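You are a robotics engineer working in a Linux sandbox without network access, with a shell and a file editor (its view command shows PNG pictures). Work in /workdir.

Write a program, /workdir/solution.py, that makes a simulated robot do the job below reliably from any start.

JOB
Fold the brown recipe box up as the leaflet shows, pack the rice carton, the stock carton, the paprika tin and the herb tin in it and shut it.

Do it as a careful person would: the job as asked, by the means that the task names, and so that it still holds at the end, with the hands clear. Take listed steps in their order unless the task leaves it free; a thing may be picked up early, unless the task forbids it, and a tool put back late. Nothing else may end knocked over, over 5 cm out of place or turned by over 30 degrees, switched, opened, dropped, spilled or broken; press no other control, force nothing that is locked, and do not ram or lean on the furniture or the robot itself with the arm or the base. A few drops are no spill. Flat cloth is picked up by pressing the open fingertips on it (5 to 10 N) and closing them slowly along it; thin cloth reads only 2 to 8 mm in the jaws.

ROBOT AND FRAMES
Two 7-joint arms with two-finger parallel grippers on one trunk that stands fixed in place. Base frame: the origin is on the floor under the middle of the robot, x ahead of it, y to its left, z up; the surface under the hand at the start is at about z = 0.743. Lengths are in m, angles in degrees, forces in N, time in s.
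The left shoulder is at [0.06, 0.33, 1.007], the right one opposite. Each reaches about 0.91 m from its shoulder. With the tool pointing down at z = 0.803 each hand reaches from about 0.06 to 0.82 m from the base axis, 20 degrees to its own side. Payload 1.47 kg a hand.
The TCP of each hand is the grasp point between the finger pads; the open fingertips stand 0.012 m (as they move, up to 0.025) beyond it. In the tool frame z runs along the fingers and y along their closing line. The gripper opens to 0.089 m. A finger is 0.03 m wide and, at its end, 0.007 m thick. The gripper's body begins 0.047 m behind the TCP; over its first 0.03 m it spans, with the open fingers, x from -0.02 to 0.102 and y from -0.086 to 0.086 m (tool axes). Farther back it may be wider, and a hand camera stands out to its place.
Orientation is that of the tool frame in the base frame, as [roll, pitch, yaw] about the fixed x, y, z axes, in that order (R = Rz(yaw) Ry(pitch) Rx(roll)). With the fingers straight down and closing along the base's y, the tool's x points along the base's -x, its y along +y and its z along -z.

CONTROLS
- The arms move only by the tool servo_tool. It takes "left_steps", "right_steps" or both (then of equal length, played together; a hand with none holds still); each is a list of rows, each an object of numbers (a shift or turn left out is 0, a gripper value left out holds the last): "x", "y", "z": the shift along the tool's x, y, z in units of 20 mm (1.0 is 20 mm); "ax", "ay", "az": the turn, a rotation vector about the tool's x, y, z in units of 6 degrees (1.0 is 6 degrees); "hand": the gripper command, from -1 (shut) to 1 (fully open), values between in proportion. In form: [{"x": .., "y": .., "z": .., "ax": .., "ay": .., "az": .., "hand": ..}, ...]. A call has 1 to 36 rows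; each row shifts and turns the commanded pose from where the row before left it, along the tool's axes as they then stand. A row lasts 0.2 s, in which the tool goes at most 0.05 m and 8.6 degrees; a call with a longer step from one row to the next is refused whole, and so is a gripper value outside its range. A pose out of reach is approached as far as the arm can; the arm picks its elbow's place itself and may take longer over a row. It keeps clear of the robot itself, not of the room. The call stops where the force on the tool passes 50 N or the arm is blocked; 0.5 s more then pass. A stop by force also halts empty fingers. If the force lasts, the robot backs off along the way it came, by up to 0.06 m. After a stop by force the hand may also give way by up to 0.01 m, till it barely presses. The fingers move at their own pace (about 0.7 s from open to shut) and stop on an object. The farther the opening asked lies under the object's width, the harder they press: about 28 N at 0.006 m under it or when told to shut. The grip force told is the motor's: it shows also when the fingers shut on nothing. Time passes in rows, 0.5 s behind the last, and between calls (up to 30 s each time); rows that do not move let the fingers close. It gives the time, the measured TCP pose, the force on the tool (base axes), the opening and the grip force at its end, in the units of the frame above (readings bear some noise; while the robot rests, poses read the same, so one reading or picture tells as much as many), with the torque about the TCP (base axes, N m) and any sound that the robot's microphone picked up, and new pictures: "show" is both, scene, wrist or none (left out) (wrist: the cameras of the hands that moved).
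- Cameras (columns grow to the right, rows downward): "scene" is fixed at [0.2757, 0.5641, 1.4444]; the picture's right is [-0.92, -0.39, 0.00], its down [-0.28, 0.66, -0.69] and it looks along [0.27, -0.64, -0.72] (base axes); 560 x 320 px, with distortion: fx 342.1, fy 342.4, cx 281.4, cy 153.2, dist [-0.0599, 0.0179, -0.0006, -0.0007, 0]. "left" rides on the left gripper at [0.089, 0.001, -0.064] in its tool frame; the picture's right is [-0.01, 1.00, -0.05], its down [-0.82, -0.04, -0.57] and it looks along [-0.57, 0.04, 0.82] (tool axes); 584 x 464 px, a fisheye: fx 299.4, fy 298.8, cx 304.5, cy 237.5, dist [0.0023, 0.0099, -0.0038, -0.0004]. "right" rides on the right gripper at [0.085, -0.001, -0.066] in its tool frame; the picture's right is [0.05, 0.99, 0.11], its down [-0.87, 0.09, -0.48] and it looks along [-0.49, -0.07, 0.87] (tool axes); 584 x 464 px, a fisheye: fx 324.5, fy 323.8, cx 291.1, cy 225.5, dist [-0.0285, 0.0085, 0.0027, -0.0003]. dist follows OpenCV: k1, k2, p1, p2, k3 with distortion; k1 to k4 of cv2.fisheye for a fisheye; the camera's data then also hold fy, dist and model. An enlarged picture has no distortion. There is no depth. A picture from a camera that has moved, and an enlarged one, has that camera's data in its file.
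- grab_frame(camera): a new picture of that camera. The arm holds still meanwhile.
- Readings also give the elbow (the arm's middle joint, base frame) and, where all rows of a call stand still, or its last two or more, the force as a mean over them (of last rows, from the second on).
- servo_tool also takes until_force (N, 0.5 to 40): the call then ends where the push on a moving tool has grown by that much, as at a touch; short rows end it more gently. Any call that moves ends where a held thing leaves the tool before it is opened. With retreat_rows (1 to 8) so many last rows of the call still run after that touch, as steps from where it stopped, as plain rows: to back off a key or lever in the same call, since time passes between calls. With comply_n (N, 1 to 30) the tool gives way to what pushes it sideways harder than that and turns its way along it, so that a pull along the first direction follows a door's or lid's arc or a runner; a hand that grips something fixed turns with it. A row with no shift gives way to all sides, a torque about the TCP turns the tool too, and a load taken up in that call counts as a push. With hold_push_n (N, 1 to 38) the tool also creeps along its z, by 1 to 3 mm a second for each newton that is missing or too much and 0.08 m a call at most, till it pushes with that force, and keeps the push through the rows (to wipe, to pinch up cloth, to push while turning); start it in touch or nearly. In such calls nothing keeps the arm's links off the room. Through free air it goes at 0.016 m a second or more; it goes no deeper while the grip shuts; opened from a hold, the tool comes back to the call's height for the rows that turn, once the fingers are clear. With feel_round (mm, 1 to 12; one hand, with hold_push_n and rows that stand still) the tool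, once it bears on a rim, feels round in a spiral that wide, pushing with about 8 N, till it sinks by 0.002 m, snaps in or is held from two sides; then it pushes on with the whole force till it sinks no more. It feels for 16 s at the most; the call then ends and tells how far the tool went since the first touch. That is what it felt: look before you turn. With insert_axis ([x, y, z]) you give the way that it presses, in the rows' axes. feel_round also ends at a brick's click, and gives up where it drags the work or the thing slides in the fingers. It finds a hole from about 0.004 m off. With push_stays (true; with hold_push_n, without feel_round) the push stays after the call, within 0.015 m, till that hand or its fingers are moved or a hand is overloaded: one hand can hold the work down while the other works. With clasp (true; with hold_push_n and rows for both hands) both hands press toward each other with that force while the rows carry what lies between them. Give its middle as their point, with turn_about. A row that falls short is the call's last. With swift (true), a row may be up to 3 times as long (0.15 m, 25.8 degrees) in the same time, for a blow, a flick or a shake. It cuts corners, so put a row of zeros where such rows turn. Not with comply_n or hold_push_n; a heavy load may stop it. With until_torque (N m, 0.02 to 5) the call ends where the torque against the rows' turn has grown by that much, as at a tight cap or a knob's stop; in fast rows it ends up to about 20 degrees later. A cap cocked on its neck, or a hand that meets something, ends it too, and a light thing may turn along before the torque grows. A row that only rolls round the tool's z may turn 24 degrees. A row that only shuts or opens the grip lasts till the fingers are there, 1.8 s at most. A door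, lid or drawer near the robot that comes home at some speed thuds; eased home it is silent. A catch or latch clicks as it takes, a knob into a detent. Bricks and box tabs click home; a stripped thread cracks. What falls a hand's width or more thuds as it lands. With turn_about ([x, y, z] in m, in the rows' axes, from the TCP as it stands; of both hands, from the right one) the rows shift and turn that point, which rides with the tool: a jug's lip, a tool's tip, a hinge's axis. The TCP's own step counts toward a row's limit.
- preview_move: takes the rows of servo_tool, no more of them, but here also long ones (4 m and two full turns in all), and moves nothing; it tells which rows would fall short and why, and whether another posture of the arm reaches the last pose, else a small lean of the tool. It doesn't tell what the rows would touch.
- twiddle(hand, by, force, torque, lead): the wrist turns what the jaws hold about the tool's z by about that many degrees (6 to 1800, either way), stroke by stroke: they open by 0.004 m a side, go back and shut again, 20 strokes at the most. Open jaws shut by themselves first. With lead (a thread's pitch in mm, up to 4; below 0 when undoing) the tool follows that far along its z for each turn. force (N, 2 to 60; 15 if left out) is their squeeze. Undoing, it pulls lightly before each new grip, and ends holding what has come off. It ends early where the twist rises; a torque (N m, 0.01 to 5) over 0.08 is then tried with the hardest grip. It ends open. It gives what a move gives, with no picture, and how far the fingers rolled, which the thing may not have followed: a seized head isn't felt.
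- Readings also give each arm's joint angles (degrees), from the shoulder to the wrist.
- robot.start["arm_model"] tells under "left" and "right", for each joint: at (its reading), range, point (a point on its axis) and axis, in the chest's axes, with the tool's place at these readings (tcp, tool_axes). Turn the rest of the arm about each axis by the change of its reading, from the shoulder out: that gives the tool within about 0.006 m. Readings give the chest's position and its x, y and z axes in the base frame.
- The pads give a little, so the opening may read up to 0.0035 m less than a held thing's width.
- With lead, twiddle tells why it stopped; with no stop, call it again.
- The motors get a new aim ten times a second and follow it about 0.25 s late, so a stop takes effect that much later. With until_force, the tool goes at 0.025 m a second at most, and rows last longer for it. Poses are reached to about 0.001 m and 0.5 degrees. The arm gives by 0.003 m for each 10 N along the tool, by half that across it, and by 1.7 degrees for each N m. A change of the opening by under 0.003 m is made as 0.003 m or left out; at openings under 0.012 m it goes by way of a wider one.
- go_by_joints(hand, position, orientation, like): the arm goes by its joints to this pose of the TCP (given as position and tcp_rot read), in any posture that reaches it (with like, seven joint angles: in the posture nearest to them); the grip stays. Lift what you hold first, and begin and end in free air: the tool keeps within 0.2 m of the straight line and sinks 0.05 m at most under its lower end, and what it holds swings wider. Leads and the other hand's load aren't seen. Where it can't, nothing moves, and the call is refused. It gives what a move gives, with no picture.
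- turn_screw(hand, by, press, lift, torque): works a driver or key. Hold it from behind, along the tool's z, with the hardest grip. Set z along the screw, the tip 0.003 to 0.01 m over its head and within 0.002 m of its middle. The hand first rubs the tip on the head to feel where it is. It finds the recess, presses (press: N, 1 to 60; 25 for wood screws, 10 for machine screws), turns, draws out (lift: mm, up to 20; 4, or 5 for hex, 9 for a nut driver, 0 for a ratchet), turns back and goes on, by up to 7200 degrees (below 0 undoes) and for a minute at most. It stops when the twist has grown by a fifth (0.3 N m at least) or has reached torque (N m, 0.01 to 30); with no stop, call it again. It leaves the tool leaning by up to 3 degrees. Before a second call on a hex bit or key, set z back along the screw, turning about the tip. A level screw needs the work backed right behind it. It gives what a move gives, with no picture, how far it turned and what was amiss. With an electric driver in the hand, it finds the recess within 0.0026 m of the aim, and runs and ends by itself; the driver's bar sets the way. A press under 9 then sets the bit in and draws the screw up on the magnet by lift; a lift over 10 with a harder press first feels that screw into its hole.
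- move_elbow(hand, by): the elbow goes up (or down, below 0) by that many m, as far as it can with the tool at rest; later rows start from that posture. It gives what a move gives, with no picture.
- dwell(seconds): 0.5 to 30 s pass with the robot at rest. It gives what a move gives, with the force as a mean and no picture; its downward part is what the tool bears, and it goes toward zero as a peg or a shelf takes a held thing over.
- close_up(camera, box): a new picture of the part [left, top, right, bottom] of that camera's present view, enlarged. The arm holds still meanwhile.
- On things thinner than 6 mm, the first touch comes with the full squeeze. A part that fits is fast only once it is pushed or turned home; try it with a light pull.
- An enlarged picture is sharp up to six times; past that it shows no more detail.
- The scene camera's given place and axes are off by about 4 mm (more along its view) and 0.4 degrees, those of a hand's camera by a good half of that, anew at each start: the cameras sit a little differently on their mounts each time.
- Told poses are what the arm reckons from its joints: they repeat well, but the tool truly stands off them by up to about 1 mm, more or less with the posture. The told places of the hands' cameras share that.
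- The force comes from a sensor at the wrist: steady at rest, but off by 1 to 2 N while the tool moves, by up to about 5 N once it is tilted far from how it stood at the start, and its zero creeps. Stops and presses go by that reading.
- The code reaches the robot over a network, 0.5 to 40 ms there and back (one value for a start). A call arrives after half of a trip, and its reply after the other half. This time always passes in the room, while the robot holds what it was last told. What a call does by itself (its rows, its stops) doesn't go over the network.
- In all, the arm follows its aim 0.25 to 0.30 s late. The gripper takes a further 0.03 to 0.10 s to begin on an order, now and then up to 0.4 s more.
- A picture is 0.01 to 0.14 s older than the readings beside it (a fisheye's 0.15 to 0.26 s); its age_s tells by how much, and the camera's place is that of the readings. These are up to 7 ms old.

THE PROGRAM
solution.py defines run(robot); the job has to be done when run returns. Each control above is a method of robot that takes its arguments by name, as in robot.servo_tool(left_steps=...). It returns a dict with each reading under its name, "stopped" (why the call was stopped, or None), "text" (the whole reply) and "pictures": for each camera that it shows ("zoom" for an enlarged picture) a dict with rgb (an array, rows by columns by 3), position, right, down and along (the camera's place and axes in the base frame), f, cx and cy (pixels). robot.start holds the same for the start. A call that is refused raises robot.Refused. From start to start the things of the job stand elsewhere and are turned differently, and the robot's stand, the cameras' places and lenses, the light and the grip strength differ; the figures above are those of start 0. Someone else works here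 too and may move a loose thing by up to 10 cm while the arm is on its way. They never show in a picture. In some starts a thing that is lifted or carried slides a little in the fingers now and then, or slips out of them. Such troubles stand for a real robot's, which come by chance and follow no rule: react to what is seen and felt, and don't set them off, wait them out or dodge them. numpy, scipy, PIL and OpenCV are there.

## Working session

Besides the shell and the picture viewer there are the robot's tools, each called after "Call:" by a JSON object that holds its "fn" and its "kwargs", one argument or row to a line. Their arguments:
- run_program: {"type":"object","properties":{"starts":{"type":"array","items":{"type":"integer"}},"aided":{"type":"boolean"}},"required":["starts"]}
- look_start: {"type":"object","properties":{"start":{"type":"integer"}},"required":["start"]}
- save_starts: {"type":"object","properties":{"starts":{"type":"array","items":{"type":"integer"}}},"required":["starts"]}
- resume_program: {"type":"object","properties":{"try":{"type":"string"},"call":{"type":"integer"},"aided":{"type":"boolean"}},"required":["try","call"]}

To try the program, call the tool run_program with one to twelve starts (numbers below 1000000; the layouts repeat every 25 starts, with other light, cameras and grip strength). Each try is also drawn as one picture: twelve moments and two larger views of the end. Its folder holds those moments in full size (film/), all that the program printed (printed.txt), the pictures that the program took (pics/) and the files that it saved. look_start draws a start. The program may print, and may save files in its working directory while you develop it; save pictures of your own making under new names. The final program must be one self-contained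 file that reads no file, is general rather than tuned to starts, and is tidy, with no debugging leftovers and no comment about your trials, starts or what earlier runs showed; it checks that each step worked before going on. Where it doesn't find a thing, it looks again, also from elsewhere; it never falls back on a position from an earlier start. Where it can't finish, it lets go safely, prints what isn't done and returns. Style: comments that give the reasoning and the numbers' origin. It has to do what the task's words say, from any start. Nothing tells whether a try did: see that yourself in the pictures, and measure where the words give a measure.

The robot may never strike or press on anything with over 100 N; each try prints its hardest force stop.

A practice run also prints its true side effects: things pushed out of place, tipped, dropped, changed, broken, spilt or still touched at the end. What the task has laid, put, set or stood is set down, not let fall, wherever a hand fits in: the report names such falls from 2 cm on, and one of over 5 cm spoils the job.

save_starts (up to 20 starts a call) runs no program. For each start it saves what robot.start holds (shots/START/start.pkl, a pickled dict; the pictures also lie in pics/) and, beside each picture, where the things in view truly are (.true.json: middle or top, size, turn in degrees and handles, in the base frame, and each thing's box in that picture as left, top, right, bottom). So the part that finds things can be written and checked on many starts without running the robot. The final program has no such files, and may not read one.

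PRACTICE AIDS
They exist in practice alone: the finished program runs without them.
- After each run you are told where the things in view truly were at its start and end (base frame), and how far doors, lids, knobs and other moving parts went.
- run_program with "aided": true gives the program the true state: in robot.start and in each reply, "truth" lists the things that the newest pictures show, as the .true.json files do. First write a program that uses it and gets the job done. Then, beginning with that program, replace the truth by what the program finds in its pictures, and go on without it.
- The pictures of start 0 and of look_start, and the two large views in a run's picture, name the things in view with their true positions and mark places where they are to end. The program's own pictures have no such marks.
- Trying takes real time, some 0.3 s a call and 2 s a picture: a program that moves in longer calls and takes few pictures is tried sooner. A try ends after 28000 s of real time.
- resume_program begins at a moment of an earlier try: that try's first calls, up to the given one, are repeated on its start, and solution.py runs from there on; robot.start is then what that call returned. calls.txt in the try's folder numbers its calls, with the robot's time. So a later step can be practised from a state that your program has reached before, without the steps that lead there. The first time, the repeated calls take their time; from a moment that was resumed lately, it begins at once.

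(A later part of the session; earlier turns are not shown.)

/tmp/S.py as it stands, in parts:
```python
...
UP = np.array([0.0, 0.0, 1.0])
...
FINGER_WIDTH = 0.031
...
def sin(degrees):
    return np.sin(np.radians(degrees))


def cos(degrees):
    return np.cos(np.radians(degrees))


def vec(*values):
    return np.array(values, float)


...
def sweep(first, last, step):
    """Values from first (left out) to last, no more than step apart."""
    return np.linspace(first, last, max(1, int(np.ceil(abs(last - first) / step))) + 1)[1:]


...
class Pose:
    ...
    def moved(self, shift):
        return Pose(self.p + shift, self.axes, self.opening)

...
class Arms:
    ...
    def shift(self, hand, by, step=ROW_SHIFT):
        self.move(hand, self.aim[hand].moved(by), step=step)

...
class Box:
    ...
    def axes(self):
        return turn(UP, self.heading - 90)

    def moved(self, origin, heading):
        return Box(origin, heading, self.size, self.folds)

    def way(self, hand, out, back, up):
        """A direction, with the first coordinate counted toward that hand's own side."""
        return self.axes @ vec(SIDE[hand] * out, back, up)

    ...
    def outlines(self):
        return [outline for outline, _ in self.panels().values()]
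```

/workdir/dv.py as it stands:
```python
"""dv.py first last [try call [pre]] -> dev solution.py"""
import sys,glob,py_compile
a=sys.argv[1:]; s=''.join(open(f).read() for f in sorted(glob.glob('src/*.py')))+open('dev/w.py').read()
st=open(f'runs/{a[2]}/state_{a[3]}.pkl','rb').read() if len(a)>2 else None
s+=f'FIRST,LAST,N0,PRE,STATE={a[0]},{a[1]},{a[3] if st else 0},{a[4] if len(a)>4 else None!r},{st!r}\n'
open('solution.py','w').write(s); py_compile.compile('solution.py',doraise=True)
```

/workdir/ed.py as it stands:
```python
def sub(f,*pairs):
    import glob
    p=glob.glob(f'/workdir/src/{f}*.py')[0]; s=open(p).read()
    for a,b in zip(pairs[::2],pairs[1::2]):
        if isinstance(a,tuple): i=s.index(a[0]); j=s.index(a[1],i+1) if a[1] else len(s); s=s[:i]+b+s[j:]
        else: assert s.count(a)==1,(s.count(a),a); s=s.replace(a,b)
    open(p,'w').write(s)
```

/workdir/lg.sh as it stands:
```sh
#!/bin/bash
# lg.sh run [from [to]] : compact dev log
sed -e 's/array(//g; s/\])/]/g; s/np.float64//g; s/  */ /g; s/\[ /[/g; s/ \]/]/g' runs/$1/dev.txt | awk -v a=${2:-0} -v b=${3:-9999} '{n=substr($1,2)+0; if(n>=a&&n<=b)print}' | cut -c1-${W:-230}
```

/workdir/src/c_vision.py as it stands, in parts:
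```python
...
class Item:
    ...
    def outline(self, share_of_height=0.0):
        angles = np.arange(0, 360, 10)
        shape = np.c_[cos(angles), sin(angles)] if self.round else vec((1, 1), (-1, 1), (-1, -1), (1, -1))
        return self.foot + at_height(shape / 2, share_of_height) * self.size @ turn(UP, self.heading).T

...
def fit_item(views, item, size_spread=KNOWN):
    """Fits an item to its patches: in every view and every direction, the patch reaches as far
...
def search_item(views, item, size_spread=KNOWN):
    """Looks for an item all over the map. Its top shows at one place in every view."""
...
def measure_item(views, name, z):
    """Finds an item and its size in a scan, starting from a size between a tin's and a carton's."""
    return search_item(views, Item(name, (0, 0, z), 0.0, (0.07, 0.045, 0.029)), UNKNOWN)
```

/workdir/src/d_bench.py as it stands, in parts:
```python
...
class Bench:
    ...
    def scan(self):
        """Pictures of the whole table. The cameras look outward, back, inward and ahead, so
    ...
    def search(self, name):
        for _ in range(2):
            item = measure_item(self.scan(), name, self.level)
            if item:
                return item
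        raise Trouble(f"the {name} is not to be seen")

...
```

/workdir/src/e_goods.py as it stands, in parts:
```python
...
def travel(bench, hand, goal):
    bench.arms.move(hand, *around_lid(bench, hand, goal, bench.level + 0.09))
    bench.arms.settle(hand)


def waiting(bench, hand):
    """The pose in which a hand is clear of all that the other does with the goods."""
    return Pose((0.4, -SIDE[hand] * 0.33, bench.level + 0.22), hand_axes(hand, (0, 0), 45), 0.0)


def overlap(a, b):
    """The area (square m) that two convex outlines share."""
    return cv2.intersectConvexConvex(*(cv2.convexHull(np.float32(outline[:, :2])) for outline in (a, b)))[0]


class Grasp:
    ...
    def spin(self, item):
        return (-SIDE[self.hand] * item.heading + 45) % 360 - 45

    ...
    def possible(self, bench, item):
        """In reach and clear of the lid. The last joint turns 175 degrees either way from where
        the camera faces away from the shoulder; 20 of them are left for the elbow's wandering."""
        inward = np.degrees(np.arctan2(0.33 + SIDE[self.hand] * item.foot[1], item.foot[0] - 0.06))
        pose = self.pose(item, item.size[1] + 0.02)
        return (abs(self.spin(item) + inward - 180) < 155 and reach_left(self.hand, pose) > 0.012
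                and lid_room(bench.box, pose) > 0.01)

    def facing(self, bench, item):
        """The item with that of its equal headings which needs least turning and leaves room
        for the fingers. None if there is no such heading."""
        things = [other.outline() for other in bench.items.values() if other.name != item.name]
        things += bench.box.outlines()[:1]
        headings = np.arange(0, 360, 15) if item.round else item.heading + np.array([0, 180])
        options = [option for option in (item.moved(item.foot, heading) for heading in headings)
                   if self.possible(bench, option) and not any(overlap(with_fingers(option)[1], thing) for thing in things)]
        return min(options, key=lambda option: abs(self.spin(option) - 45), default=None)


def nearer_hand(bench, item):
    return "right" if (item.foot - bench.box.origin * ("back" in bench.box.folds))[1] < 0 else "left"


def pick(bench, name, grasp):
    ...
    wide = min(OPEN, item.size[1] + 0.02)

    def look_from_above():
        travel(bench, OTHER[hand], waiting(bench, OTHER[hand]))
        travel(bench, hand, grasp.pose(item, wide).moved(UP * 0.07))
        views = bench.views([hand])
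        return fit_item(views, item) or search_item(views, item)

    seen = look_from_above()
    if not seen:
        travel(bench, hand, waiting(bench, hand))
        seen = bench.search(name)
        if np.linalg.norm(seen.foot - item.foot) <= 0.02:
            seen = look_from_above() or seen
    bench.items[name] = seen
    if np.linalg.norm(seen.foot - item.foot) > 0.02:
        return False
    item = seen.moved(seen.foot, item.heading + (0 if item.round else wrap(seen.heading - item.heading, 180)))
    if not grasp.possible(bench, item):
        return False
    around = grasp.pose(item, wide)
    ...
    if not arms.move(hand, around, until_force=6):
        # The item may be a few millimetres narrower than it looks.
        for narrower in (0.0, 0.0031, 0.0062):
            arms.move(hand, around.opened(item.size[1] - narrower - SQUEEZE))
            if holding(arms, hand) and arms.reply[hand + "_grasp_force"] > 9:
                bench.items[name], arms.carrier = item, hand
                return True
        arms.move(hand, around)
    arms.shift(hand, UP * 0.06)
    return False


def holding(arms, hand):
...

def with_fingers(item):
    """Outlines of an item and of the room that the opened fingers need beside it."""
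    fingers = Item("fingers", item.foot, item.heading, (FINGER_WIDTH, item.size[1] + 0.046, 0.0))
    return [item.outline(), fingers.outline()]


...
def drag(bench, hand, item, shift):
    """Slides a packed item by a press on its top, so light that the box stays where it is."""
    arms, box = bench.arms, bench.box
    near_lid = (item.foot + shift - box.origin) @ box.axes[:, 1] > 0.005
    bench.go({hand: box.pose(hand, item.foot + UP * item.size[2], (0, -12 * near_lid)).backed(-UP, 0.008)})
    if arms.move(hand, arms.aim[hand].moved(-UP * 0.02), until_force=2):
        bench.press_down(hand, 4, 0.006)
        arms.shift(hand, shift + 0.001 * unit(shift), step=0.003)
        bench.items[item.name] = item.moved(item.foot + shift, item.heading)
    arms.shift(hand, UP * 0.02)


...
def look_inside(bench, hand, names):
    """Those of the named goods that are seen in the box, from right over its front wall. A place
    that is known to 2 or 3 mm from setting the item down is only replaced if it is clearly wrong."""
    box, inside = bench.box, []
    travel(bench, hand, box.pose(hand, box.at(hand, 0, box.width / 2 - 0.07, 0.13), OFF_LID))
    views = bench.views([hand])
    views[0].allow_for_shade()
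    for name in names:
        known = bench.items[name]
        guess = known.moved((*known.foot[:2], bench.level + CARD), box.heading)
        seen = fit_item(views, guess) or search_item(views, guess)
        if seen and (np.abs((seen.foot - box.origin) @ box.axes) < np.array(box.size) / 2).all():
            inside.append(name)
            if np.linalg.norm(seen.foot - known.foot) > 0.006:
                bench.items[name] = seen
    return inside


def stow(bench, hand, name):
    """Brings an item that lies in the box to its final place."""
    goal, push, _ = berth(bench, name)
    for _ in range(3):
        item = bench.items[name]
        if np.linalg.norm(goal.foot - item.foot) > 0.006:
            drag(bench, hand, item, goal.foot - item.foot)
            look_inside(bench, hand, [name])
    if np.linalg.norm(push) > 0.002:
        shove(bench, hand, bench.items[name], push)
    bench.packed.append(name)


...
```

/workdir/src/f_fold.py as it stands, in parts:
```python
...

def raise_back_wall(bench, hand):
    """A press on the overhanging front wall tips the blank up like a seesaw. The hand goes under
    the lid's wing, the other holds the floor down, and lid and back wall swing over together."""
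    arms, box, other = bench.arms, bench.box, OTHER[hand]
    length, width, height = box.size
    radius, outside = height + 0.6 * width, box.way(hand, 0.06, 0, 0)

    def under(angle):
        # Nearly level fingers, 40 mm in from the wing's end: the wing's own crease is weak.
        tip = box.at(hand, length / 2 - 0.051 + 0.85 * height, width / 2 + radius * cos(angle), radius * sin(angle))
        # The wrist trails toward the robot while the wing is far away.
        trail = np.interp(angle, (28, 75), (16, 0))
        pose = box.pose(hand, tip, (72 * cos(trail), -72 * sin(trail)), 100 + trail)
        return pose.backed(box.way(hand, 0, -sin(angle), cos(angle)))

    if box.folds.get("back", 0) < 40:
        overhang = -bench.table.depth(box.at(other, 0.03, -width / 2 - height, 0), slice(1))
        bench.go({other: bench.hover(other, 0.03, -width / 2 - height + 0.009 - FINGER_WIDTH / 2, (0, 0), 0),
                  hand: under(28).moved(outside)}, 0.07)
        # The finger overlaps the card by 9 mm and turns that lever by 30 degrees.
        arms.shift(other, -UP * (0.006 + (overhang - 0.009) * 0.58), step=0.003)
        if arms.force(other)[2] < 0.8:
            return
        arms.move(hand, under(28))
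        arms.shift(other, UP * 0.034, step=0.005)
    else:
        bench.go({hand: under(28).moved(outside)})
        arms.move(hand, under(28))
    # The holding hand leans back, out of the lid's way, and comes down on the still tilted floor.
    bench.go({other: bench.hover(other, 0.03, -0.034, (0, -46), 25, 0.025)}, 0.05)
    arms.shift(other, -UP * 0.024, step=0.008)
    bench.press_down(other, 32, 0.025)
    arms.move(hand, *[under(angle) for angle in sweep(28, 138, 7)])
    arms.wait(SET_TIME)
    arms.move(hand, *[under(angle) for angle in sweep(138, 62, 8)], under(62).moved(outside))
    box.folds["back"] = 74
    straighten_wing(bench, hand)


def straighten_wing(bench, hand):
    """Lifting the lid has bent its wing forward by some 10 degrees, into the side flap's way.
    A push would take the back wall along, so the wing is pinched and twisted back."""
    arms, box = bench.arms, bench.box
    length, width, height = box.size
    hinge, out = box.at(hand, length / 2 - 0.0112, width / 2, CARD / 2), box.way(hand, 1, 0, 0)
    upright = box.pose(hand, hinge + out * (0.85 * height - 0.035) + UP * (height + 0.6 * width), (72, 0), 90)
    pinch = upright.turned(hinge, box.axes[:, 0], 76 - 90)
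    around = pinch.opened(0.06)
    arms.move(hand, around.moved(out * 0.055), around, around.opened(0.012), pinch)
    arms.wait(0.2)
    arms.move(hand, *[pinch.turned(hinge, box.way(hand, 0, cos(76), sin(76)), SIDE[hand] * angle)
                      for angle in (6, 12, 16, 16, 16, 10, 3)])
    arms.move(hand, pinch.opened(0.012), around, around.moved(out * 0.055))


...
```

```bash
cd /workdir && ls runs/067_start240/film; sed -n 70,80p runs/067_start240/calls.txt | cut -c1-150; python lp.py 067_start240 75 78 l; W=150 ./lg.sh 067_start240 0 100
```

```text
00_0s.png
01_27s.png
02_65s.png
03_87s.png
04_111s.png
05_140s.png
06_195s.png
07_252s.png
08_314s.png
09_408s.png
10_561s.png
11_606s.png
70 116.1 s servo_tool
71 117.0 s servo_tool
72 119.0 s servo_tool
73 119.0 s grab_frame
74 119.1 s grab_frame
75 124.0 s servo_tool
76 126.2 s servo_tool
77 127.1 s servo_tool
78 129.1 s servo_tool
79 132.3 s servo_tool
80 133.7 s servo_tool
[227.4 126.8  63.8] [453.3 -33.1 735. ] 5.1
75 124s 20r |L -177.1 193.5 52.6 w0.0 g17 F -0.2 0.5 1.8  
76 126s 8r |L -176.9 192.9 52.1 w0.0 g18 F 0.0 0.3 1.3  
77 127s 2r |L -117.5 193.5 51.0 w0.0 g17 F 0.1 -0.0 0.2  
78 129s 7r |L -117.1 193.2 52.1 w0.0 g18 F 0.2 -0.2 -0.2  
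[14 21s] fit 8 0.91 at [522.9 -68.9] -22.9 err ([-0.1, 0.1], 0.1, 0) 
[17 30s] fit 8 0.91 at [522.9 -68.9] -22.9 err None 
[17 30s] item rice carton ([440.8, 247.5], [98.1, 49.8, 34.5]) err ([-0.2, 1.5], 0, [1.1, 0.8, 2.5])
[17 30s] item stock carton ([509.2, -349.], [75.7, 42.2, 27.3]) err ([0.2, -1.], 0, [0.7, -0.8, 1.3])
[17 30s] item paprika tin ([645.2, 244.7], [46.4, 46.4, 31.1]) err ([0.2, 0.7], 0, [1.4, 1.4, 1.1])
[17 30s] item herb tin ([721.1, -285.9], [45. , 45. , 30.7]) err ([0.1, -0.9], 0, [0. , 0. , 0.7])
[17 30s] > lay_out
[17 30s] > set_aside rice carton
[17 30s] > pick rice carton
[21 43s] item rice carton ([441.6, 245.5], [98.1, 49.8, 34.5]) err ([0.6, -0.5], 0, [1.1, 0.8, 2.5])
[24 48s] > carry left
[25 50s] > set_down
[28 54s] > set_aside stock carton
[28 54s] > pick stock carton
[31 63s] item stock carton ([509.7, -348.7], [75.7, 42.2, 27.3]) err ([0.7, -0.7], 1, [0.7, -0.8, 1.3])
[34 68s] > carry right
[35 71s] > set_down
[38 75s] > set_aside herb tin
[38 75s] > pick herb tin
[41 80s] item herb tin ([720.3, -284.8], [45. , 45. , 30.7]) err ([-0.7, 0.2], 0, [-0. , -0. , 0.7])
[44 84s] > carry right
[45 87s] > set_down
[51 94s] fit 2 0.96 at [523. -69.] -23.0 err ([-0., 0.], 0.0, 0) 
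[51 94s] fit 2 0.96 at [523. -69.] -23.0 err ([-0., 0.], 0.0, 0) 
[51 94s] > slide
[63 108s] fit 2 0.84 at [466.7 -33.2] 0.5 err ([-0.3, 0.8], -0.5, 0) 
[63 108s] fit 2 0.83 at [466.7 -33.2] 0.6 err ([-0.3, 0.8], -0.4, 0) 
[63 108s] > slide
[74 119s] fit 2 0.88 at [453.3 -33.1] 5.1 err ([-0.7, -0.1], 0.1, 0) 
[74 119s] fit 2 0.88 at [453.3 -33.1] 5.1 err ([-0.7, -0.1], 0.1, 0) 
[74 119s] > raise_walls
[74 119s] > raise_back_wall left
[97 186s] fit 2 0.85 at [451. -33.5] 4.2 err ([0. , 0.5], 0.2, 0) 
[97 186s] fit 2 0.84 at [451. -33.5] 4.2 err ([0. , 0.5], 0.2, 0) 
[97 186s] > raise_front_wall 0.003
```

```bash
cd /workdir && cat > solution.py <<'E'
def run(robot):
    r=robot.close_up(camera='scene',box=[100,60,460,280])
    for t in r.get('truth') or []:
        if 'wing' in t['name'] or t['name']=='brown recipe box' or 'lid' in t['name']: print({k:v for k,v in t.items() if k!='box'})
E
```

```text
(no output)
```

Call:
{"fn": "resume_program", "kwargs": {
  "try": "067_start240",
  "call": 76,
  "aided": true
}}

```text
start 240: the program ran to its end; ended at 126 s after 1 calls; force stops 0; side effects: gift box front is still touched; gift rice is still touched; picture: runs/068_start240/film.png
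truly, at the start (base frame, m): brown recipe box middle [0.523, -0.069, 0.736], turned -113.0 degrees; rice carton middle [0.441, 0.246, 0.751], turned -85.0 degrees; brown recipe box inside top [0.527, -0.07, 0.738], turned -113.0 degrees; stock carton middle [0.509, -0.348, 0.748], turned -84.0 degrees; paprika tin middle [0.645, 0.244, 0.75], turned -62.0 degrees; herb tin middle [0.721, -0.285, 0.75], turned -75.0 degrees; brown recipe box right inner wall middle [0.439, -0.267, 0.736], turned to 0.0 degrees (shut 90.0, open 0.0); brown recipe box right wall top middle [0.453, -0.235, 0.736], turned to 0.0 degrees (shut 90.0, open 0.0); brown recipe box right outer wall middle [0.467, -0.203, 0.736], turned to 0.0 degrees (shut 90.0, open 0.0); brown recipe box right back ear middle [0.556, -0.233, 0.736], turned to 0.0 degrees (shut 90.0, open 0.0); brown recipe box right front ear middle [0.383, -0.16, 0.736], turned to -0.0 degrees (shut 90.0, open 0.0); brown recipe box right lid wing middle [0.649, -0.258, 0.736], turned to 0.0 degrees (shut 90.0, open 0.0); brown recipe box back wall middle [0.611, -0.106, 0.736], turned to -0.0 degrees (shut 90.0, open 0.0); brown recipe box left front ear middle [0.49, 0.095, 0.736], turned to -0.0 degrees (shut 90.0, open 0.0); brown recipe box front wall middle [0.436, -0.032, 0.736], turned to 0.0 degrees (shut 90.0, open 0.0); brown recipe box left wall top middle [0.593, 0.097, 0.736], turned to 0.0 degrees (shut 90.0, open 0.0)
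truly, at the end (base frame, m): brown recipe box middle [0.442, -0.034, 0.78], turned -85.0 degrees; rice carton middle [0.564, 0.288, 0.751], turned -130.0 degrees; brown recipe box inside top [0.444, -0.034, 0.783], turned -85.0 degrees; stock carton middle [0.588, -0.342, 0.748], turned -40.0 degrees; paprika tin middle [0.645, 0.244, 0.75], turned -62.0 degrees; herb tin middle [0.719, -0.301, 0.75], turned -115.0 degrees; brown recipe box front wall middle [0.359, -0.042, 0.734], turned to -3.9 degrees (shut 90.0, open 0.0); brown recipe box left lid wing middle [0.598, 0.106, 0.866], turned to 0.0 degrees (shut 90.0, open 0.0); brown recipe box right front ear middle [0.372, -0.179, 0.735], turned to 0.0 degrees (shut 90.0, open 0.0); brown recipe box left back ear middle [0.512, 0.111, 0.823], turned to 0.0 degrees (shut 90.0, open 0.0); brown recipe box right outer wall middle [0.455, -0.179, 0.78], turned to -0.0 degrees (shut 90.0, open 0.0); brown recipe box left front ear middle [0.347, 0.096, 0.734], turned to 0.0 degrees (shut 90.0, open 0.0); brown recipe box right wall top middle [0.458, -0.214, 0.78], turned to 0.0 degrees (shut 90.0, open 0.0); brown recipe box left inner wall middle [0.422, 0.18, 0.779], turned to 0.0 degrees (shut 90.0, open 0.0); brown recipe box left wall top middle [0.425, 0.146, 0.779], turned to 0.0 degrees (shut 90.0, open 0.0); brown recipe box left outer wall middle [0.429, 0.11, 0.779], turned to -0.0 degrees (shut 90.0, open 0.0)
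truly, parts that move: brown recipe box right inner wall turns from 90 (shut) to 0 (open) degrees: 0 at the start, 0 to 0 on the way, -0 at the end; brown recipe box right wall top turns from 90 (shut) to 0 (open) degrees: 0 at the start, 0 to 0 on the way, 0 at the end; brown recipe box right outer wall turns from 90 (shut) to 0 (open) degrees: 0 at the start, 0 to 0 on the way, -0 at the end; brown recipe box right back ear turns from 90 (shut) to 0 (open) degrees: 0 at the start, 0 to 0 on the way, 0 at the end; brown recipe box right front ear turns from 90 (shut) to 0 (open) degrees: -0 at the start, -0 to -0 on the way, 0 at the end; brown recipe box right lid wing turns from 90 (shut) to 0 (open) degrees: 0 at the start, 0 to 0 on the way, 0 at the end; brown recipe box back wall turns from 90 (shut) to 0 (open) degrees: -0 at the start, -0 to -0 on the way, -0 at the end; brown recipe box left front ear turns from 90 (shut) to 0 (open) degrees: -0 at the start, -0 to -0 on the way, 0 at the end
{'name': 'brown recipe box', 'centre': [0.442, -0.034, 0.78], 'size': [0.226, 0.126, 0.003], 'yaw': -85.0, 'tilt': 28, 'foot_top_z': [0.749, 0.811]}
{'name': 'brown recipe box left lid wing', 'centre': [0.598, 0.106, 0.866], 'handles': [[0.608, 0.13, 0.872]], 'moves': 'turns', 'axis': [0.89, 0.08, 0.45], 'pivot': [0.598, 0.082, 0.865], 'now': 0.0, 'shut_open': [90.0, 0.0]}
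```

```bash
cd /workdir && python - <<'E'
from ed import sub
s=open('src/f_fold.py').read()
i=s.index('def raise_back_wall'); j=s.index('def straighten_wing')
b=s[i:j].replace('under(28)','under(first)').replace('sweep(28, 138, 7)','sweep(first, 138, 7)').replace('(28, 75)','(first, 75)')
b=b.replace('''    radius, outside = height + 0.6 * width, box.way(hand, 0.06, 0, 0)
''','''    radius, outside = height + 0.6 * width, box.way(hand, 0.06, 0, 0)
    # With the fingers 76 mm up, the microphone under the hand passes over the goods.
    first = np.degrees(np.arcsin(0.076 / radius))
''').replace('''        pose = box.pose(hand, tip, (72 * cos(trail), -72 * sin(trail)), 100 + trail)
''','''        lean = min(72, 70 + angle - first)
        pose = box.pose(hand, tip, (lean * cos(trail), -lean * sin(trail)), 100 + trail)
''')
open('src/f_fold.py','w').write(s[:i]+b+s[j:])

sub('d_','''        for _ in range(2):
            item = measure_item(self.scan(), name, self.level)
            if item:
                return item
        raise''','''        """Looks all over the table for an item, and notes where the other loose goods are by now."""
        for _ in range(2):
            views = self.scan()
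            for other in set(self.items) - {name, *self.packed}:
                known = self.items[other]
                self.items[other] = fit_item(views, known) or search_item(views, known) or known
            item = measure_item(views, name, self.level)
            if item:
                return item
        raise''')
E
sed -n '/^class Item/,$p' src/c_vision.py
```

```text
class Item:
    """A carton (a block) or a tin (a drum). Its size is (length, width, height); at heading 0
    the length lies along x."""

    def __init__(self, name, foot, heading, size):
        self.name, self.foot, self.heading, self.size = name, np.array(foot, float), heading, np.array(size, float)
        self.round = name.endswith("tin")

    def moved(self, foot, heading):
        return Item(self.name, foot, heading, self.size)

    def outline(self, share_of_height=0.0):
        angles = np.arange(0, 360, 10)
        shape = np.c_[cos(angles), sin(angles)] if self.round else vec((1, 1), (-1, 1), (-1, -1), (1, -1))
        return self.foot + at_height(shape / 2, share_of_height) * self.size @ turn(UP, self.heading).T

    def printed(self):
        """Points that span the coloured part of the top and of the whole, less ROUNDING on every
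        side. A carton is printed all over, a tin only inside its rim."""
        size = self.size * (0.955 if self.round else 1) - 2 * ROUNDING
        core = Item(self.name, self.foot + UP * (self.size[2] if self.round else ROUNDING), self.heading, size)
        if self.round:
            return core.outline(), core.outline()
        return core.outline(1.0), np.vstack([core.outline(1.0), core.outline()])


def print_mask(view, name):
    return ndimage.binary_opening(PRINTS[name](*np.moveaxis(view.chroma, 2, 0)), np.ones((2, 2))) & view.valid


class Patch:
    """An item's coloured patch in a view, as how far it reaches (m) in each of 24 directions."""

    WAYS = np.array([cos(np.arange(0, 360, 15)), sin(np.arange(0, 360, 15))])

    def __init__(self, view, item):
        self.eye, self.shaded, self.in_view = view.pose()[0], view.shaded, np.zeros(24, bool)
        self.toward = item.foot + UP * item.size[2] - self.eye
        self.across = np.linalg.svd(self.toward[None])[2][1:].T @ self.WAYS
        labels, _ = ndimage.label(ndimage.binary_closing(print_mask(view, item.name), iterations=3))
        pixels = np.argwhere(labels)
        near = pixels[np.linalg.norm(np.cross(view.rays(pixels[:, ::-1]), self.toward), axis=1) < 0.035]
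        if len(near) < 25:
            return
        patch = labels == np.bincount(labels[tuple(near.T)]).argmax()
        # Glare pales glossy print, so the item may reach as far as a trace of its hue or the glare does.
        pale = cv2.blur(view.chroma, (3, 3)) @ unit(view.chroma[patch].mean(0)) > 0.15
        glare = ndimage.binary_dilation(patch, iterations=70, mask=pale | (view.rgb.max(2) > 250))
        spans, with_glare = (self.spans(view.rays(np.argwhere(mask)[:, ::-1])) for mask in (patch, glare))
        self.in_view = ndimage.binary_erosion(view.valid, iterations=5)[patch][spans.argmax(0)]
        # Blur washes out the outermost pixel.
        pixel = np.linalg.norm(self.toward) / view.focal[0]
        self.least = spans.max(0) + pixel
        self.most = np.maximum(self.least, with_glare.max(0))

    def spans(self, rays):
        return rays @ self.across * (self.toward @ self.toward / (rays @ self.toward))[:, None]

    def errors(self, top, whole):
        top, spans = (self.spans(points - self.eye).max(0) + ROUNDING for points in (top, whole))
        if self.shaded:
            # Dark sides lose their colour, so the patch may end anywhere on them.
            spans = np.clip(self.least, top, spans)
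        within = np.clip(spans, self.least, self.most)
        # Between these bounds the item's edge is most likely near one of them.
        doubt = np.minimum(within - self.least, self.most - within)
        return (spans - within + 0.1 * doubt)[self.in_view]


def fit_item(views, item, size_spread=KNOWN):
    """Fits an item to its patches: in every view and every direction, the patch reaches as far
    as the item's farthest corner. None if it is not seen there."""
    patches = [patch for patch in (Patch(view, item) for view in views) if patch.in_view.any()]
    if sum(patch.in_view.sum() for patch in patches) < 16:
        return None
    start, spread = np.r_[item.foot[:2], item.heading, item.size], np.r_[0.05, 0.05, 200, [size_spread] * 3]

    def build(values):
        x, y, heading, length, width, height = values
        return Item(item.name, (x, y, item.foot[2]), heading, np.abs((length, length if item.round else width, height)))

    def errors(values):
        points = build(values).printed()
        return np.concatenate([patch.errors(*points) for patch in patches])

    best = min((optimize.least_squares(lambda v: np.r_[errors(v) / 0.0015, (v - start) / spread],
                                       start + (0, 0, turned, 0, 0, 0), x_scale=spread, loss="soft_l1")
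                for turned in ((0,) if item.round else (0, 60, -60))), key=lambda result: result.cost)
    found = build(best.x)
    if found.size[1] > found.size[0]:
        found = Item(item.name, found.foot, found.heading + 90, found.size[[1, 0, 2]])
    return found if np.median(np.abs(errors(best.x))) < 0.002 and found.size.min() > 0.015 else None


def search_item(views, item, size_spread=KNOWN):
    """Looks for an item all over the map. Its top shows at one place in every view."""
    layers = np.array([view.from_above(print_mask(view, item.name), item.foot[2] + item.size[2]) for view in views])
    votes = ndimage.gaussian_filter(np.nansum(layers, 0) / (np.isfinite(layers).sum(0) + 1), 0.012 / CELL)
    if votes.max() < 0.04:
        return None
    place = MAP[np.unravel_index(votes.argmax(), votes.shape)]
    return fit_item(views, item.moved((*place, item.foot[2]), item.heading), size_spread)


def measure_item(views, name, z):
    """Finds an item and its size in a scan, starting from a size between a tin's and a carton's."""
    return search_item(views, Item(name, (0, 0, z), 0.0, (0.07, 0.045, 0.029)), UNKNOWN)
```

```bash
cd /workdir && python - <<'E'
from ed import sub
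sub('e_',('''        """The item with that of its equal headings''','''

def nearer_hand'''),'''        """The item with that of its equal headings which leaves most room for the fingers, and
        then needs least turning. None if they have no room at all."""
        things = [other.outline() for other in bench.items.values() if other.name != item.name]
        things += bench.box.outlines()[:1]

        def room(option):
            return sum(not any(overlap(with_fingers(option, margin)[1], thing) for thing in things)
                       for margin in (0.0, 0.004, 0.008))

        headings = np.arange(0, 360, 15) if item.round else item.heading + np.array([0, 180])
        options = [option for option in (item.moved(item.foot, heading) for heading in headings)
                   if self.possible(bench, option) and room(option)]
        return min(options, key=lambda option: (-room(option), abs(self.spin(option) - 45)), default=None)
''',
'''def with_fingers(item):''','''def with_fingers(item, margin=0.0):''',
'''(FINGER_WIDTH, item.size[1] + 0.046, 0.0))''','''vec(FINGER_WIDTH, item.size[1] + 0.046, 0) + 2 * margin)''',
'''    seen = look_from_above()
    if not seen:
        travel(bench, hand, waiting(bench, hand))
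        seen = bench.search(name)
''','''    def look_all_over():
        travel(bench, hand, waiting(bench, hand))
        return bench.search(name)

    seen = look_from_above()
    if not seen:
        seen = look_all_over()
''',
'''    arms.shift(hand, UP * 0.06)
    return False
''','''    arms.shift(hand, UP * 0.06)
    bench.items[name] = look_all_over()
    return False
''',
'''    near_lid = (item.foot + shift - box.origin) @ box.axes[:, 1] > 0.005
''','''    near_lid = max((item.foot + step - box.origin) @ box.axes[:, 1] for step in (0, shift)) > box.width / 2 - 0.075
''',
'''known.foot) > 0.006''','''known.foot) > 0.008''',
'''item.foot) > 0.006''','''item.foot) > 0.008''')
E
python dv.py 7 6 067_start240 74 "raise_back_wall(bench,'left'); bench.look(folds=('back',))"
```

```text
(no output)
```

Call:
{"fn": "resume_program", "kwargs": {
  "try": "067_start240",
  "call": 74,
  "aided": true
}}

```text
start 240: the program ran to its end; ended at 184 s after 25 calls; force stops 0; side effects: none; picture: runs/069_start240/film.png
truly, at the start (base frame, m): brown recipe box middle [0.523, -0.069, 0.736], turned -113.0 degrees; rice carton middle [0.441, 0.246, 0.751], turned -85.0 degrees; brown recipe box inside top [0.527, -0.07, 0.738], turned -113.0 degrees; stock carton middle [0.509, -0.348, 0.748], turned -84.0 degrees; paprika tin middle [0.645, 0.244, 0.75], turned -62.0 degrees; herb tin middle [0.721, -0.285, 0.75], turned -75.0 degrees; brown recipe box right inner wall middle [0.439, -0.267, 0.736], turned to 0.0 degrees (shut 90.0, open 0.0); brown recipe box right wall top middle [0.453, -0.235, 0.736], turned to 0.0 degrees (shut 90.0, open 0.0); brown recipe box right outer wall middle [0.467, -0.203, 0.736], turned to 0.0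 degrees (shut 90.0, open 0.0); brown recipe box right back ear middle [0.556, -0.233, 0.736], turned to 0.0 degrees (shut 90.0, open 0.0); brown recipe box right front ear middle [0.383, -0.16, 0.736], turned to -0.0 degrees (shut 90.0, open 0.0); brown recipe box right lid wing middle [0.649, -0.258, 0.736], turned to 0.0 degrees (shut 90.0, open 0.0); brown recipe box back wall middle [0.611, -0.106, 0.736], turned to -0.0 degrees (shut 90.0, open 0.0); brown recipe box left front ear middle [0.49, 0.095, 0.736], turned to -0.0 degrees (shut 90.0, open 0.0); brown recipe box front wall middle [0.436, -0.032, 0.736], turned to 0.0 degrees (shut 90.0, open 0.0); brown recipe box left wall top middle [0.593, 0.097, 0.736], turned to 0.0 degrees (shut 90.0, open 0.0)
truly, at the end (base frame, m): brown recipe box middle [0.45, -0.035, 0.736], turned -86.0 degrees; rice carton middle [0.564, 0.288, 0.751], turned -130.0 degrees; brown recipe box inside top [0.454, -0.034, 0.738], turned -86.0 degrees; stock carton middle [0.588, -0.342, 0.748], turned -40.0 degrees; paprika tin middle [0.645, 0.244, 0.75], turned -62.0 degrees; herb tin middle [0.719, -0.301, 0.75], turned -115.0 degrees; brown recipe box left front ear middle [0.346, 0.096, 0.737], turned to 0.0 degrees (shut 90.0, open 0.0); brown recipe box right front ear middle [0.366, -0.179, 0.738], turned to 1.3 degrees (shut 90.0, open 0.0); brown recipe box right lid wing middle [0.557, -0.153, 0.858], turned to 0.0 degrees (shut 90.0, open 0.0); brown recipe box left lid wing middle [0.539, 0.098, 0.858], turned to -1.2 degrees (shut 90.0, open 0.0); brown recipe box right outer wall middle [0.46, -0.179, 0.736], turned to 0.1 degrees (shut 90.0, open 0.0); brown recipe box left outer wall middle [0.439, 0.11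, 0.736], turned to 0.1 degrees (shut 90.0, open 0.0); brown recipe box right wall top middle [0.463, -0.215, 0.736], turned to 0.0 degrees (shut 90.0, open 0.0); brown recipe box left wall top middle [0.437, 0.145, 0.736], turned to -0.0 degrees (shut 90.0, open 0.0); brown recipe box right back ear middle [0.531, -0.167, 0.766], turned to -0.0 degrees (shut 90.0, open 0.0); brown recipe box front wall middle [0.355, -0.042, 0.737], turned to 1.3 degrees (shut 90.0, open 0.0)
truly, parts that move: brown recipe box right inner wall turns from 90 (shut) to 0 (open) degrees: 0 at the start, 0 to 0 on the way, -0 at the end; brown recipe box right wall top turns from 90 (shut) to 0 (open) degrees: 0 at the start, 0 to 0 on the way, 0 at the end; brown recipe box right outer wall turns from 90 (shut) to 0 (open) degrees: 0 at the start, 0 to 1.5 on the way, 0.1 at the end; brown recipe box right back ear turns from 90 (shut) to 0 (open) degrees: 0 at the start, 0 to 0 on the way, -0 at the end; brown recipe box right front ear turns from 90 (shut) to 0 (open) degrees: -0 at the start, -0 to 4.2 on the way, 1.3 at the end; brown recipe box right lid wing turns from 90 (shut) to 0 (open) degrees: 0 at the start, 0 to 0 on the way, 0 at the end; brown recipe box back wall turns from 90 (shut) to 0 (open) degrees: -0 at the start, -0.6 to 132.8 on the way, 75.1 at the end; brown recipe box left front ear turns from 90 (shut) to 0 (open) degrees: -0 at the start, -0 to -0 on the way, 0 at the end
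The box is folded, packed and shut.
```

```bash
cd /workdir && cat ck.py; python ck.py 067 2>&1 | cut -c1-260; sed -n '/^def fit_box/,/^def search_box/p' src/c_vision.py | head -70
```

```text
import sys,glob,re,lp,pv
for d in sorted(sum((glob.glob(f'runs/{p}*') for p in sys.argv[1:]),[])):
    r=d[5:]; L=open(d+'/dev.txt').read().split('\n')
    ev=[(int(m[1])+.5,m[2][:2]+m[3][0].upper()) for l in L if (m:=re.search(r'\[(\d+) .*> (nudge|clamp|stand_s|roll|seat)\w* (\w+)',l))]
    if not ev: continue
    c=next(int(n) for n,e in ev if e[:2]=='cl'); f=pv.state(r,c)['box'].folds
    for n,k,kw,x in lp.log(r):
        if 'click' in str(x.get('heard','')) and n<ev[-1][0]+12: ev.insert(0,(n,'!'*str(x['heard']).count('click')))
        if k=='grab_frame' and c-2<n<ev[-1][0]:
            T={t['name'][17:]:round(t['now']) for t in x.get('truth') or [] if 'now' in t}
            s=''.join(f'{a}{T[b]}' for a,b in(('f','front wall'),('b','back wall'),('t','right wall top')) if T.get(b))
            ev.insert(0,(n,s))
    print(r,'f%.0f b%.0f:'%(f['front'],f['back']),' '.join(e for _,e in sorted(ev)))
067_start229 f75 b76: nuL f74 f74 clL f87b90 stR roR f86b89t72 stL roL seL !! seR !!
067_start232 f75 b76: nuL f74 f74 clL f88b90 stR roR f87b90t71 stL roL seL !! seR !!
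067_start233 f74 b77: nuL f73 f73 clL f82b90 stR roR f84b90t69 stL roL seL !! seR
067_start240 f76 b76: nuL f75 f75 clL f87b88 stR roR f87b88t74 stL roL seL !! !! seR
067_start242 f76 b74: nuL f75 f75 clL f90b89 stR roR f87b89t74 stL roL !! seL !! seR
067_start243 f74 b75: nuL f74 f74 clL f88b91 stR roR f86b90t71 stL roL seL !! seR !!
067_start244 f78 b75: nuL nuL nuL f77 f77 clL f89b88 stR roR f89b87t72 stL roL seL !! seR !!
067_start245 f76 b76: nuL f75 f75 clL f86b88 stR roR f86b88t72 stL roL seL !! seR !!
067_start246 f76 b76: nuL f75 f75 clL f88b89 stR roR f87b89t72 stL roL seL !! seR !!
067_start247 f77 b75: nuL f76 f76 clL f89b90 stR roR f87b89t71 stL roL seL !! seR !!
067_start249 f76 b75: nuL f76 f76 clL f90b88 stR roR f89b88t72 stL roL seL !! seR !!
067_start252 f77 b75: nuL f76 f76 clL f88b89 stR roR f88b88t74 stL roL seL !! seR !!
def fit_box(views, box, folds=(), reaches=(0.025, 0.012, 0.005, 0.003), height_doubt=None):
    """Moves the box, and turns the named folds, until its silhouette lies on the pictures'.
    With a height_doubt (m), its size, the table's height and the cameras' mounts are fitted too.
    Gives the box and the share of its silhouette that agrees within 2 mm."""
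    survey = height_doubt is not None
    cameras = list({view.camera: None for view in views}) * survey
    start = np.r_[box.origin[:2], box.heading, [box.folds.get(name, 0.0) for name in folds]]
    spread = np.r_[0.01, 0.01, 5.0, [5.0] * len(folds)]
    if survey:
        start = np.concatenate([start, [box.origin[2], *box.size], *(camera.mount for camera in cameras)])
        spread = np.concatenate([spread, [height_doubt, 0.01, 0.01, 0.01], *[MOUNT_SPREAD / 4] * len(cameras)])

    def unpack(values):
        (x, y, heading), angles, rest = np.split(values, (3, 3 + len(folds)))
        z, *size = rest[:4] if survey else (box.origin[2], *box.size)
        mounts = dict(zip(cameras, rest[4:].reshape(-1, 6)))
        return Box((x, y, z), heading, size, {**box.folds, **dict(zip(folds, angles))}), mounts

    def errors(change):
        trial, mounts = unpack(start + change * spread)
        edges = card_edges(trial)
        return np.concatenate([outline.errors(edges, mounts.get(outline.view.camera)) for outline in outlines])

    change, fitted = np.zeros(len(start)), box
    for reach in reaches:
        outlines = [Outline(view, fitted, reach) for view in views]
        change = optimize.least_squares(lambda c: np.r_[errors(c) / (reach / 3), c], change,
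                                        loss="cauchy", max_nfev=15, ftol=1e-4).x
        fitted, mounts = unpack(start + change * spread)
        for camera, mount in mounts.items():
            camera.mount = mount
    return fitted, np.count_nonzero(np.abs(errors(change)) < 0.002) / max(40, sum(o.expected for o in outlines))


def search_box(views, box, headings):
```

```bash
cd /workdir && python dv.py 7 6 067_start233 229 "
WATCH=('front','back','right top','right inner','right outer')
split(bench,99,0); snap(bench)
for i in range(8):
    bench.arms.shift('right',-UP*0.002); snap(bench,'w%.1f'%(bench.arms.measured('right').opening*1000))
let_go(bench,'right'); snap(bench); bench.arms.wait(1); snap(bench)
"
```

```text
(no output)
```

Call:
{"fn": "resume_program", "kwargs": {
  "try": "067_start233",
  "call": 229,
  "aided": true
}}

```text
start 233: the program ran to its end; ended at 466 s after 24 calls; force stops 0; side effects: gift box left roll is still touched; picture: runs/070_start233/film.png
truly, at the start (base frame, m): brown recipe box middle [0.587, -0.031, 0.745], turned -58.0 degrees; rice carton middle [0.538, -0.268, 0.757], turned 98.0 degrees; brown recipe box inside top [0.591, -0.029, 0.746], turned -58.0 degrees; stock carton middle [0.568, 0.329, 0.756], turned 96.0 degrees; paprika tin middle [0.77, -0.277, 0.759], turned -96.0 degrees; herb tin middle [0.721, 0.26, 0.759], turned -110.0 degrees; brown recipe box left inner wall middle [0.481, 0.138, 0.745], turned to 0.0 degrees (shut 90.0, open 0.0); brown recipe box left wall top middle [0.498, 0.111, 0.745], turned to 0.0 degrees (shut 90.0, open 0.0); brown recipe box left outer wall middle [0.515, 0.084, 0.745], turned to 0.0 degrees (shut 90.0, open 0.0); brown recipe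 box left front ear middle [0.436, 0.032, 0.745], turned to -0.0 degrees (shut 90.0, open 0.0); brown recipe box left back ear middle [0.596, 0.132, 0.745], turned to 0.0 degrees (shut 90.0, open 0.0); brown recipe box front wall middle [0.507, -0.082, 0.745], turned to 0.0 degrees (shut 90.0, open 0.0); brown recipe box right front ear middle [0.579, -0.195, 0.745], turned to -0.0 degrees (shut 90.0, open 0.0); brown recipe box left lid wing middle [0.686, 0.169, 0.745], turned to 0.0 degrees (shut 90.0, open 0.0); brown recipe box back wall middle [0.668, 0.02, 0.745], turned to -0.0 degrees (shut 90.0, open 0.0); brown recipe box right outer wall middle [0.66, -0.147, 0.745], turned to 0.0 degrees (shut 90.0, open 0.0)
truly, at the end (base frame, m): brown recipe box middle [0.51, 0.024, 0.745], turned -91.0 degrees; rice carton middle [0.568, -0.312, 0.757], turned 87.0 degrees; brown recipe box inside top [0.514, 0.024, 0.746], turned -91.0 degrees; stock carton middle [0.636, 0.301, 0.756], turned 42.0 degrees; paprika tin middle [0.77, -0.277, 0.759], turned -96.0 degrees; herb tin middle [0.721, 0.26, 0.759], turned -110.0 degrees; brown recipe box right front ear middle [0.469, -0.079, 0.774], turned to 89.6 degrees (shut 90.0, open 0.0); brown recipe box right inner wall middle [0.507, -0.076, 0.776], turned to 106.6 degrees (shut 90.0, open 0.0); brown recipe box right outer wall middle [0.507, -0.083, 0.774], turned to 89.8 degrees (shut 90.0, open 0.0); brown recipe box left wall top middle [0.513, 0.128, 0.802], turned to 90.0 degrees (shut 90.0, open 0.0); brown recipe box right wall top middle [0.507, -0.08, 0.804], turned to 72.3 degrees (shut 90.0, open 0.0); brown recipe box left inner wall middle [0.513, 0.125, 0.774], turned to 89.2 degrees (shut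 90.0, open 0.0); brown recipe box left outer wall middle [0.513, 0.132, 0.774], turned to 90.4 degrees (shut 90.0, open 0.0); brown recipe box left front ear middle [0.474, 0.129, 0.774], turned to 90.0 degrees (shut 90.0, open 0.0); brown recipe box left back ear middle [0.55, 0.128, 0.774], turned to 90.0 degrees (shut 90.0, open 0.0); brown recipe box left lid wing middle [0.584, 0.14, 0.869], turned to 0.0 degrees (shut 90.0, open 0.0)
truly, parts that move: brown recipe box left inner wall turns from 90 (shut) to 0 (open) degrees: 0 at the start, 0 to 108.9 on the way, 89.2 at the end; brown recipe box left wall top turns from 90 (shut) to 0 (open) degrees: 0 at the start, 0 to 97.7 on the way, 90 at the end; brown recipe box left outer wall turns from 90 (shut) to 0 (open) degrees: 0 at the start, 0 to 90.4 on the way, 90.4 at the end; brown recipe box left front ear turns from 90 (shut) to 0 (open) degrees: -0 at the start, -0 to 163 on the way, 90 at the end; brown recipe box left back ear turns from 90 (shut) to 0 (open) degrees: 0 at the start, -0.2 to 148.3 on the way, 90 at the end; brown recipe box front wall turns from 90 (shut) to 0 (open) degrees: 0 at the start, -4.2 to 123.4 on the way, 83.7 at the end; brown recipe box right front ear turns from 90 (shut) to 0 (open) degrees: -0 at the start, -0 to 164.6 on the way, 89.6 at the end; brown recipe box left lid wing turns from 90 (shut) to 0 (open) degrees: 0 at the start, 0 to 0 on the way, 0 at the end
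The box is folded, packed and shut.
```

```bash
cd /workdir && W=200 ./lg.sh 070_start233
```

```text
[231 0s] L -102 -12 59 F [0.2 -3.5 11.4] R 103 -21 13 F [0.2 0.8 7.1] ([-1.5, 0.7, 0.5], 0, 0) ri=110 ro=90 rt=70 
[233 457s] w9.2 L -102 -12 59 F [0.2 -3.3 11.1] R 103 -21 13 F [1.7 -0.3 10.1] ([-1.5, 0.7, 0.5], 0, 0) ri=110 ro=90 rt=70 
[235 458s] w9.2 L -102 -12 59 F [0.2 -3. 10.7] R 103 -21 13 F [4. -2.2 15.7] ([-1.5, 0.7, 0.5], 0, 0) ri=110 ro=90 rt=70 
[237 459s] w9.2 L -102 -12 59 F [0.3 -2.7 10.7] R 103 -21 13 F [5.6 -3.3 20.5] ([-1.5, 0.7, 0.5], 0, 0) ri=110 ro=90 rt=70 
[239 459s] w9.2 L -102 -12 59 F [0.2 -2.7 10.5] R 103 -21 13 F [5.6 -5.4 23.8] ([-1.5, 0.7, 0.5], 0, 0) ri=110 ro=90 rt=70 
[241 460s] w9.2 L -102 -12 59 F [0.1 -2.4 10.3] R 103 -21 13 F [7.4 -6.6 28.6] ([-1.5, 0.7, 0.5], 0, 0) ri=110 ro=90 rt=70 
[243 461s] w9.2 L -102 -12 59 F [0.1 -2.2 10.2] R 103 -21 13 F [9. -8. 32.8] ([-1.5, 0.7, 0.5], 0, 0) ri=109 ro=90 rt=71 
[245 462s] w9.2 L -102 -12 59 F [0.2 -2.2 10.3] R 103 -20 12 F [9. -8.3 34.2] ([-1.5, 0.7, 0.5], 0, 0) ri=108 ro=90 rt=72 
[247 462s] w9.2 L -102 -12 59 F [-0.3 -3. 10.5] R 103 -20 10 F [9.5 -6.3 34.8] ([-1.5, 0.7, 0.5], 0, 0) ri=107 ro=90 rt=73 
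[250 465s] L -102 -12 59 F [-0.7 -4.1 11.5] R 103 -20 11 F [-0.4 0.4 0.6] ([-1.5, 0.7, 0.5], 0, 0) ri=107 ro=90 rt=72 
[252 466s] L -102 -12 59 F [-0.7 -4.1 11.6] R 103 -20 11 F [-0.4 0.6 0.6] ([-1.5, 0.7, 0.5], 0, 0) ri=107 ro=90 rt=72 
[253 466s] end {'right front ear': 90, 'right inner': 107, 'right outer': 90, 'left top': 90, 'right top': 72, 'left inner': 89, 'left outer': 90, 'right back ear': 90, 'left front ear': 90, 'left bac
```

```bash
cd /workdir && python dv.py 7 6 067_start233 229 "
WATCH=('front','back','right top','right inner','right outer')
split(bench,99,0); snap(bench)
bench.arms.shift('right',-UP*0.012,step=0.003)
for i in range(7):
    bench.arms.shift('right',-UP*0.002); snap(bench,'w%.1f g%.0f'%(bench.arms.measured('right').opening*1000,bench.arms.reply['right_grasp_force']))
    if bench.arms.force('right')[2]>41: break
let_go(bench,'right'); snap(bench); bench.arms.wait(1); snap(bench)
"
```

```text
(no output)
```

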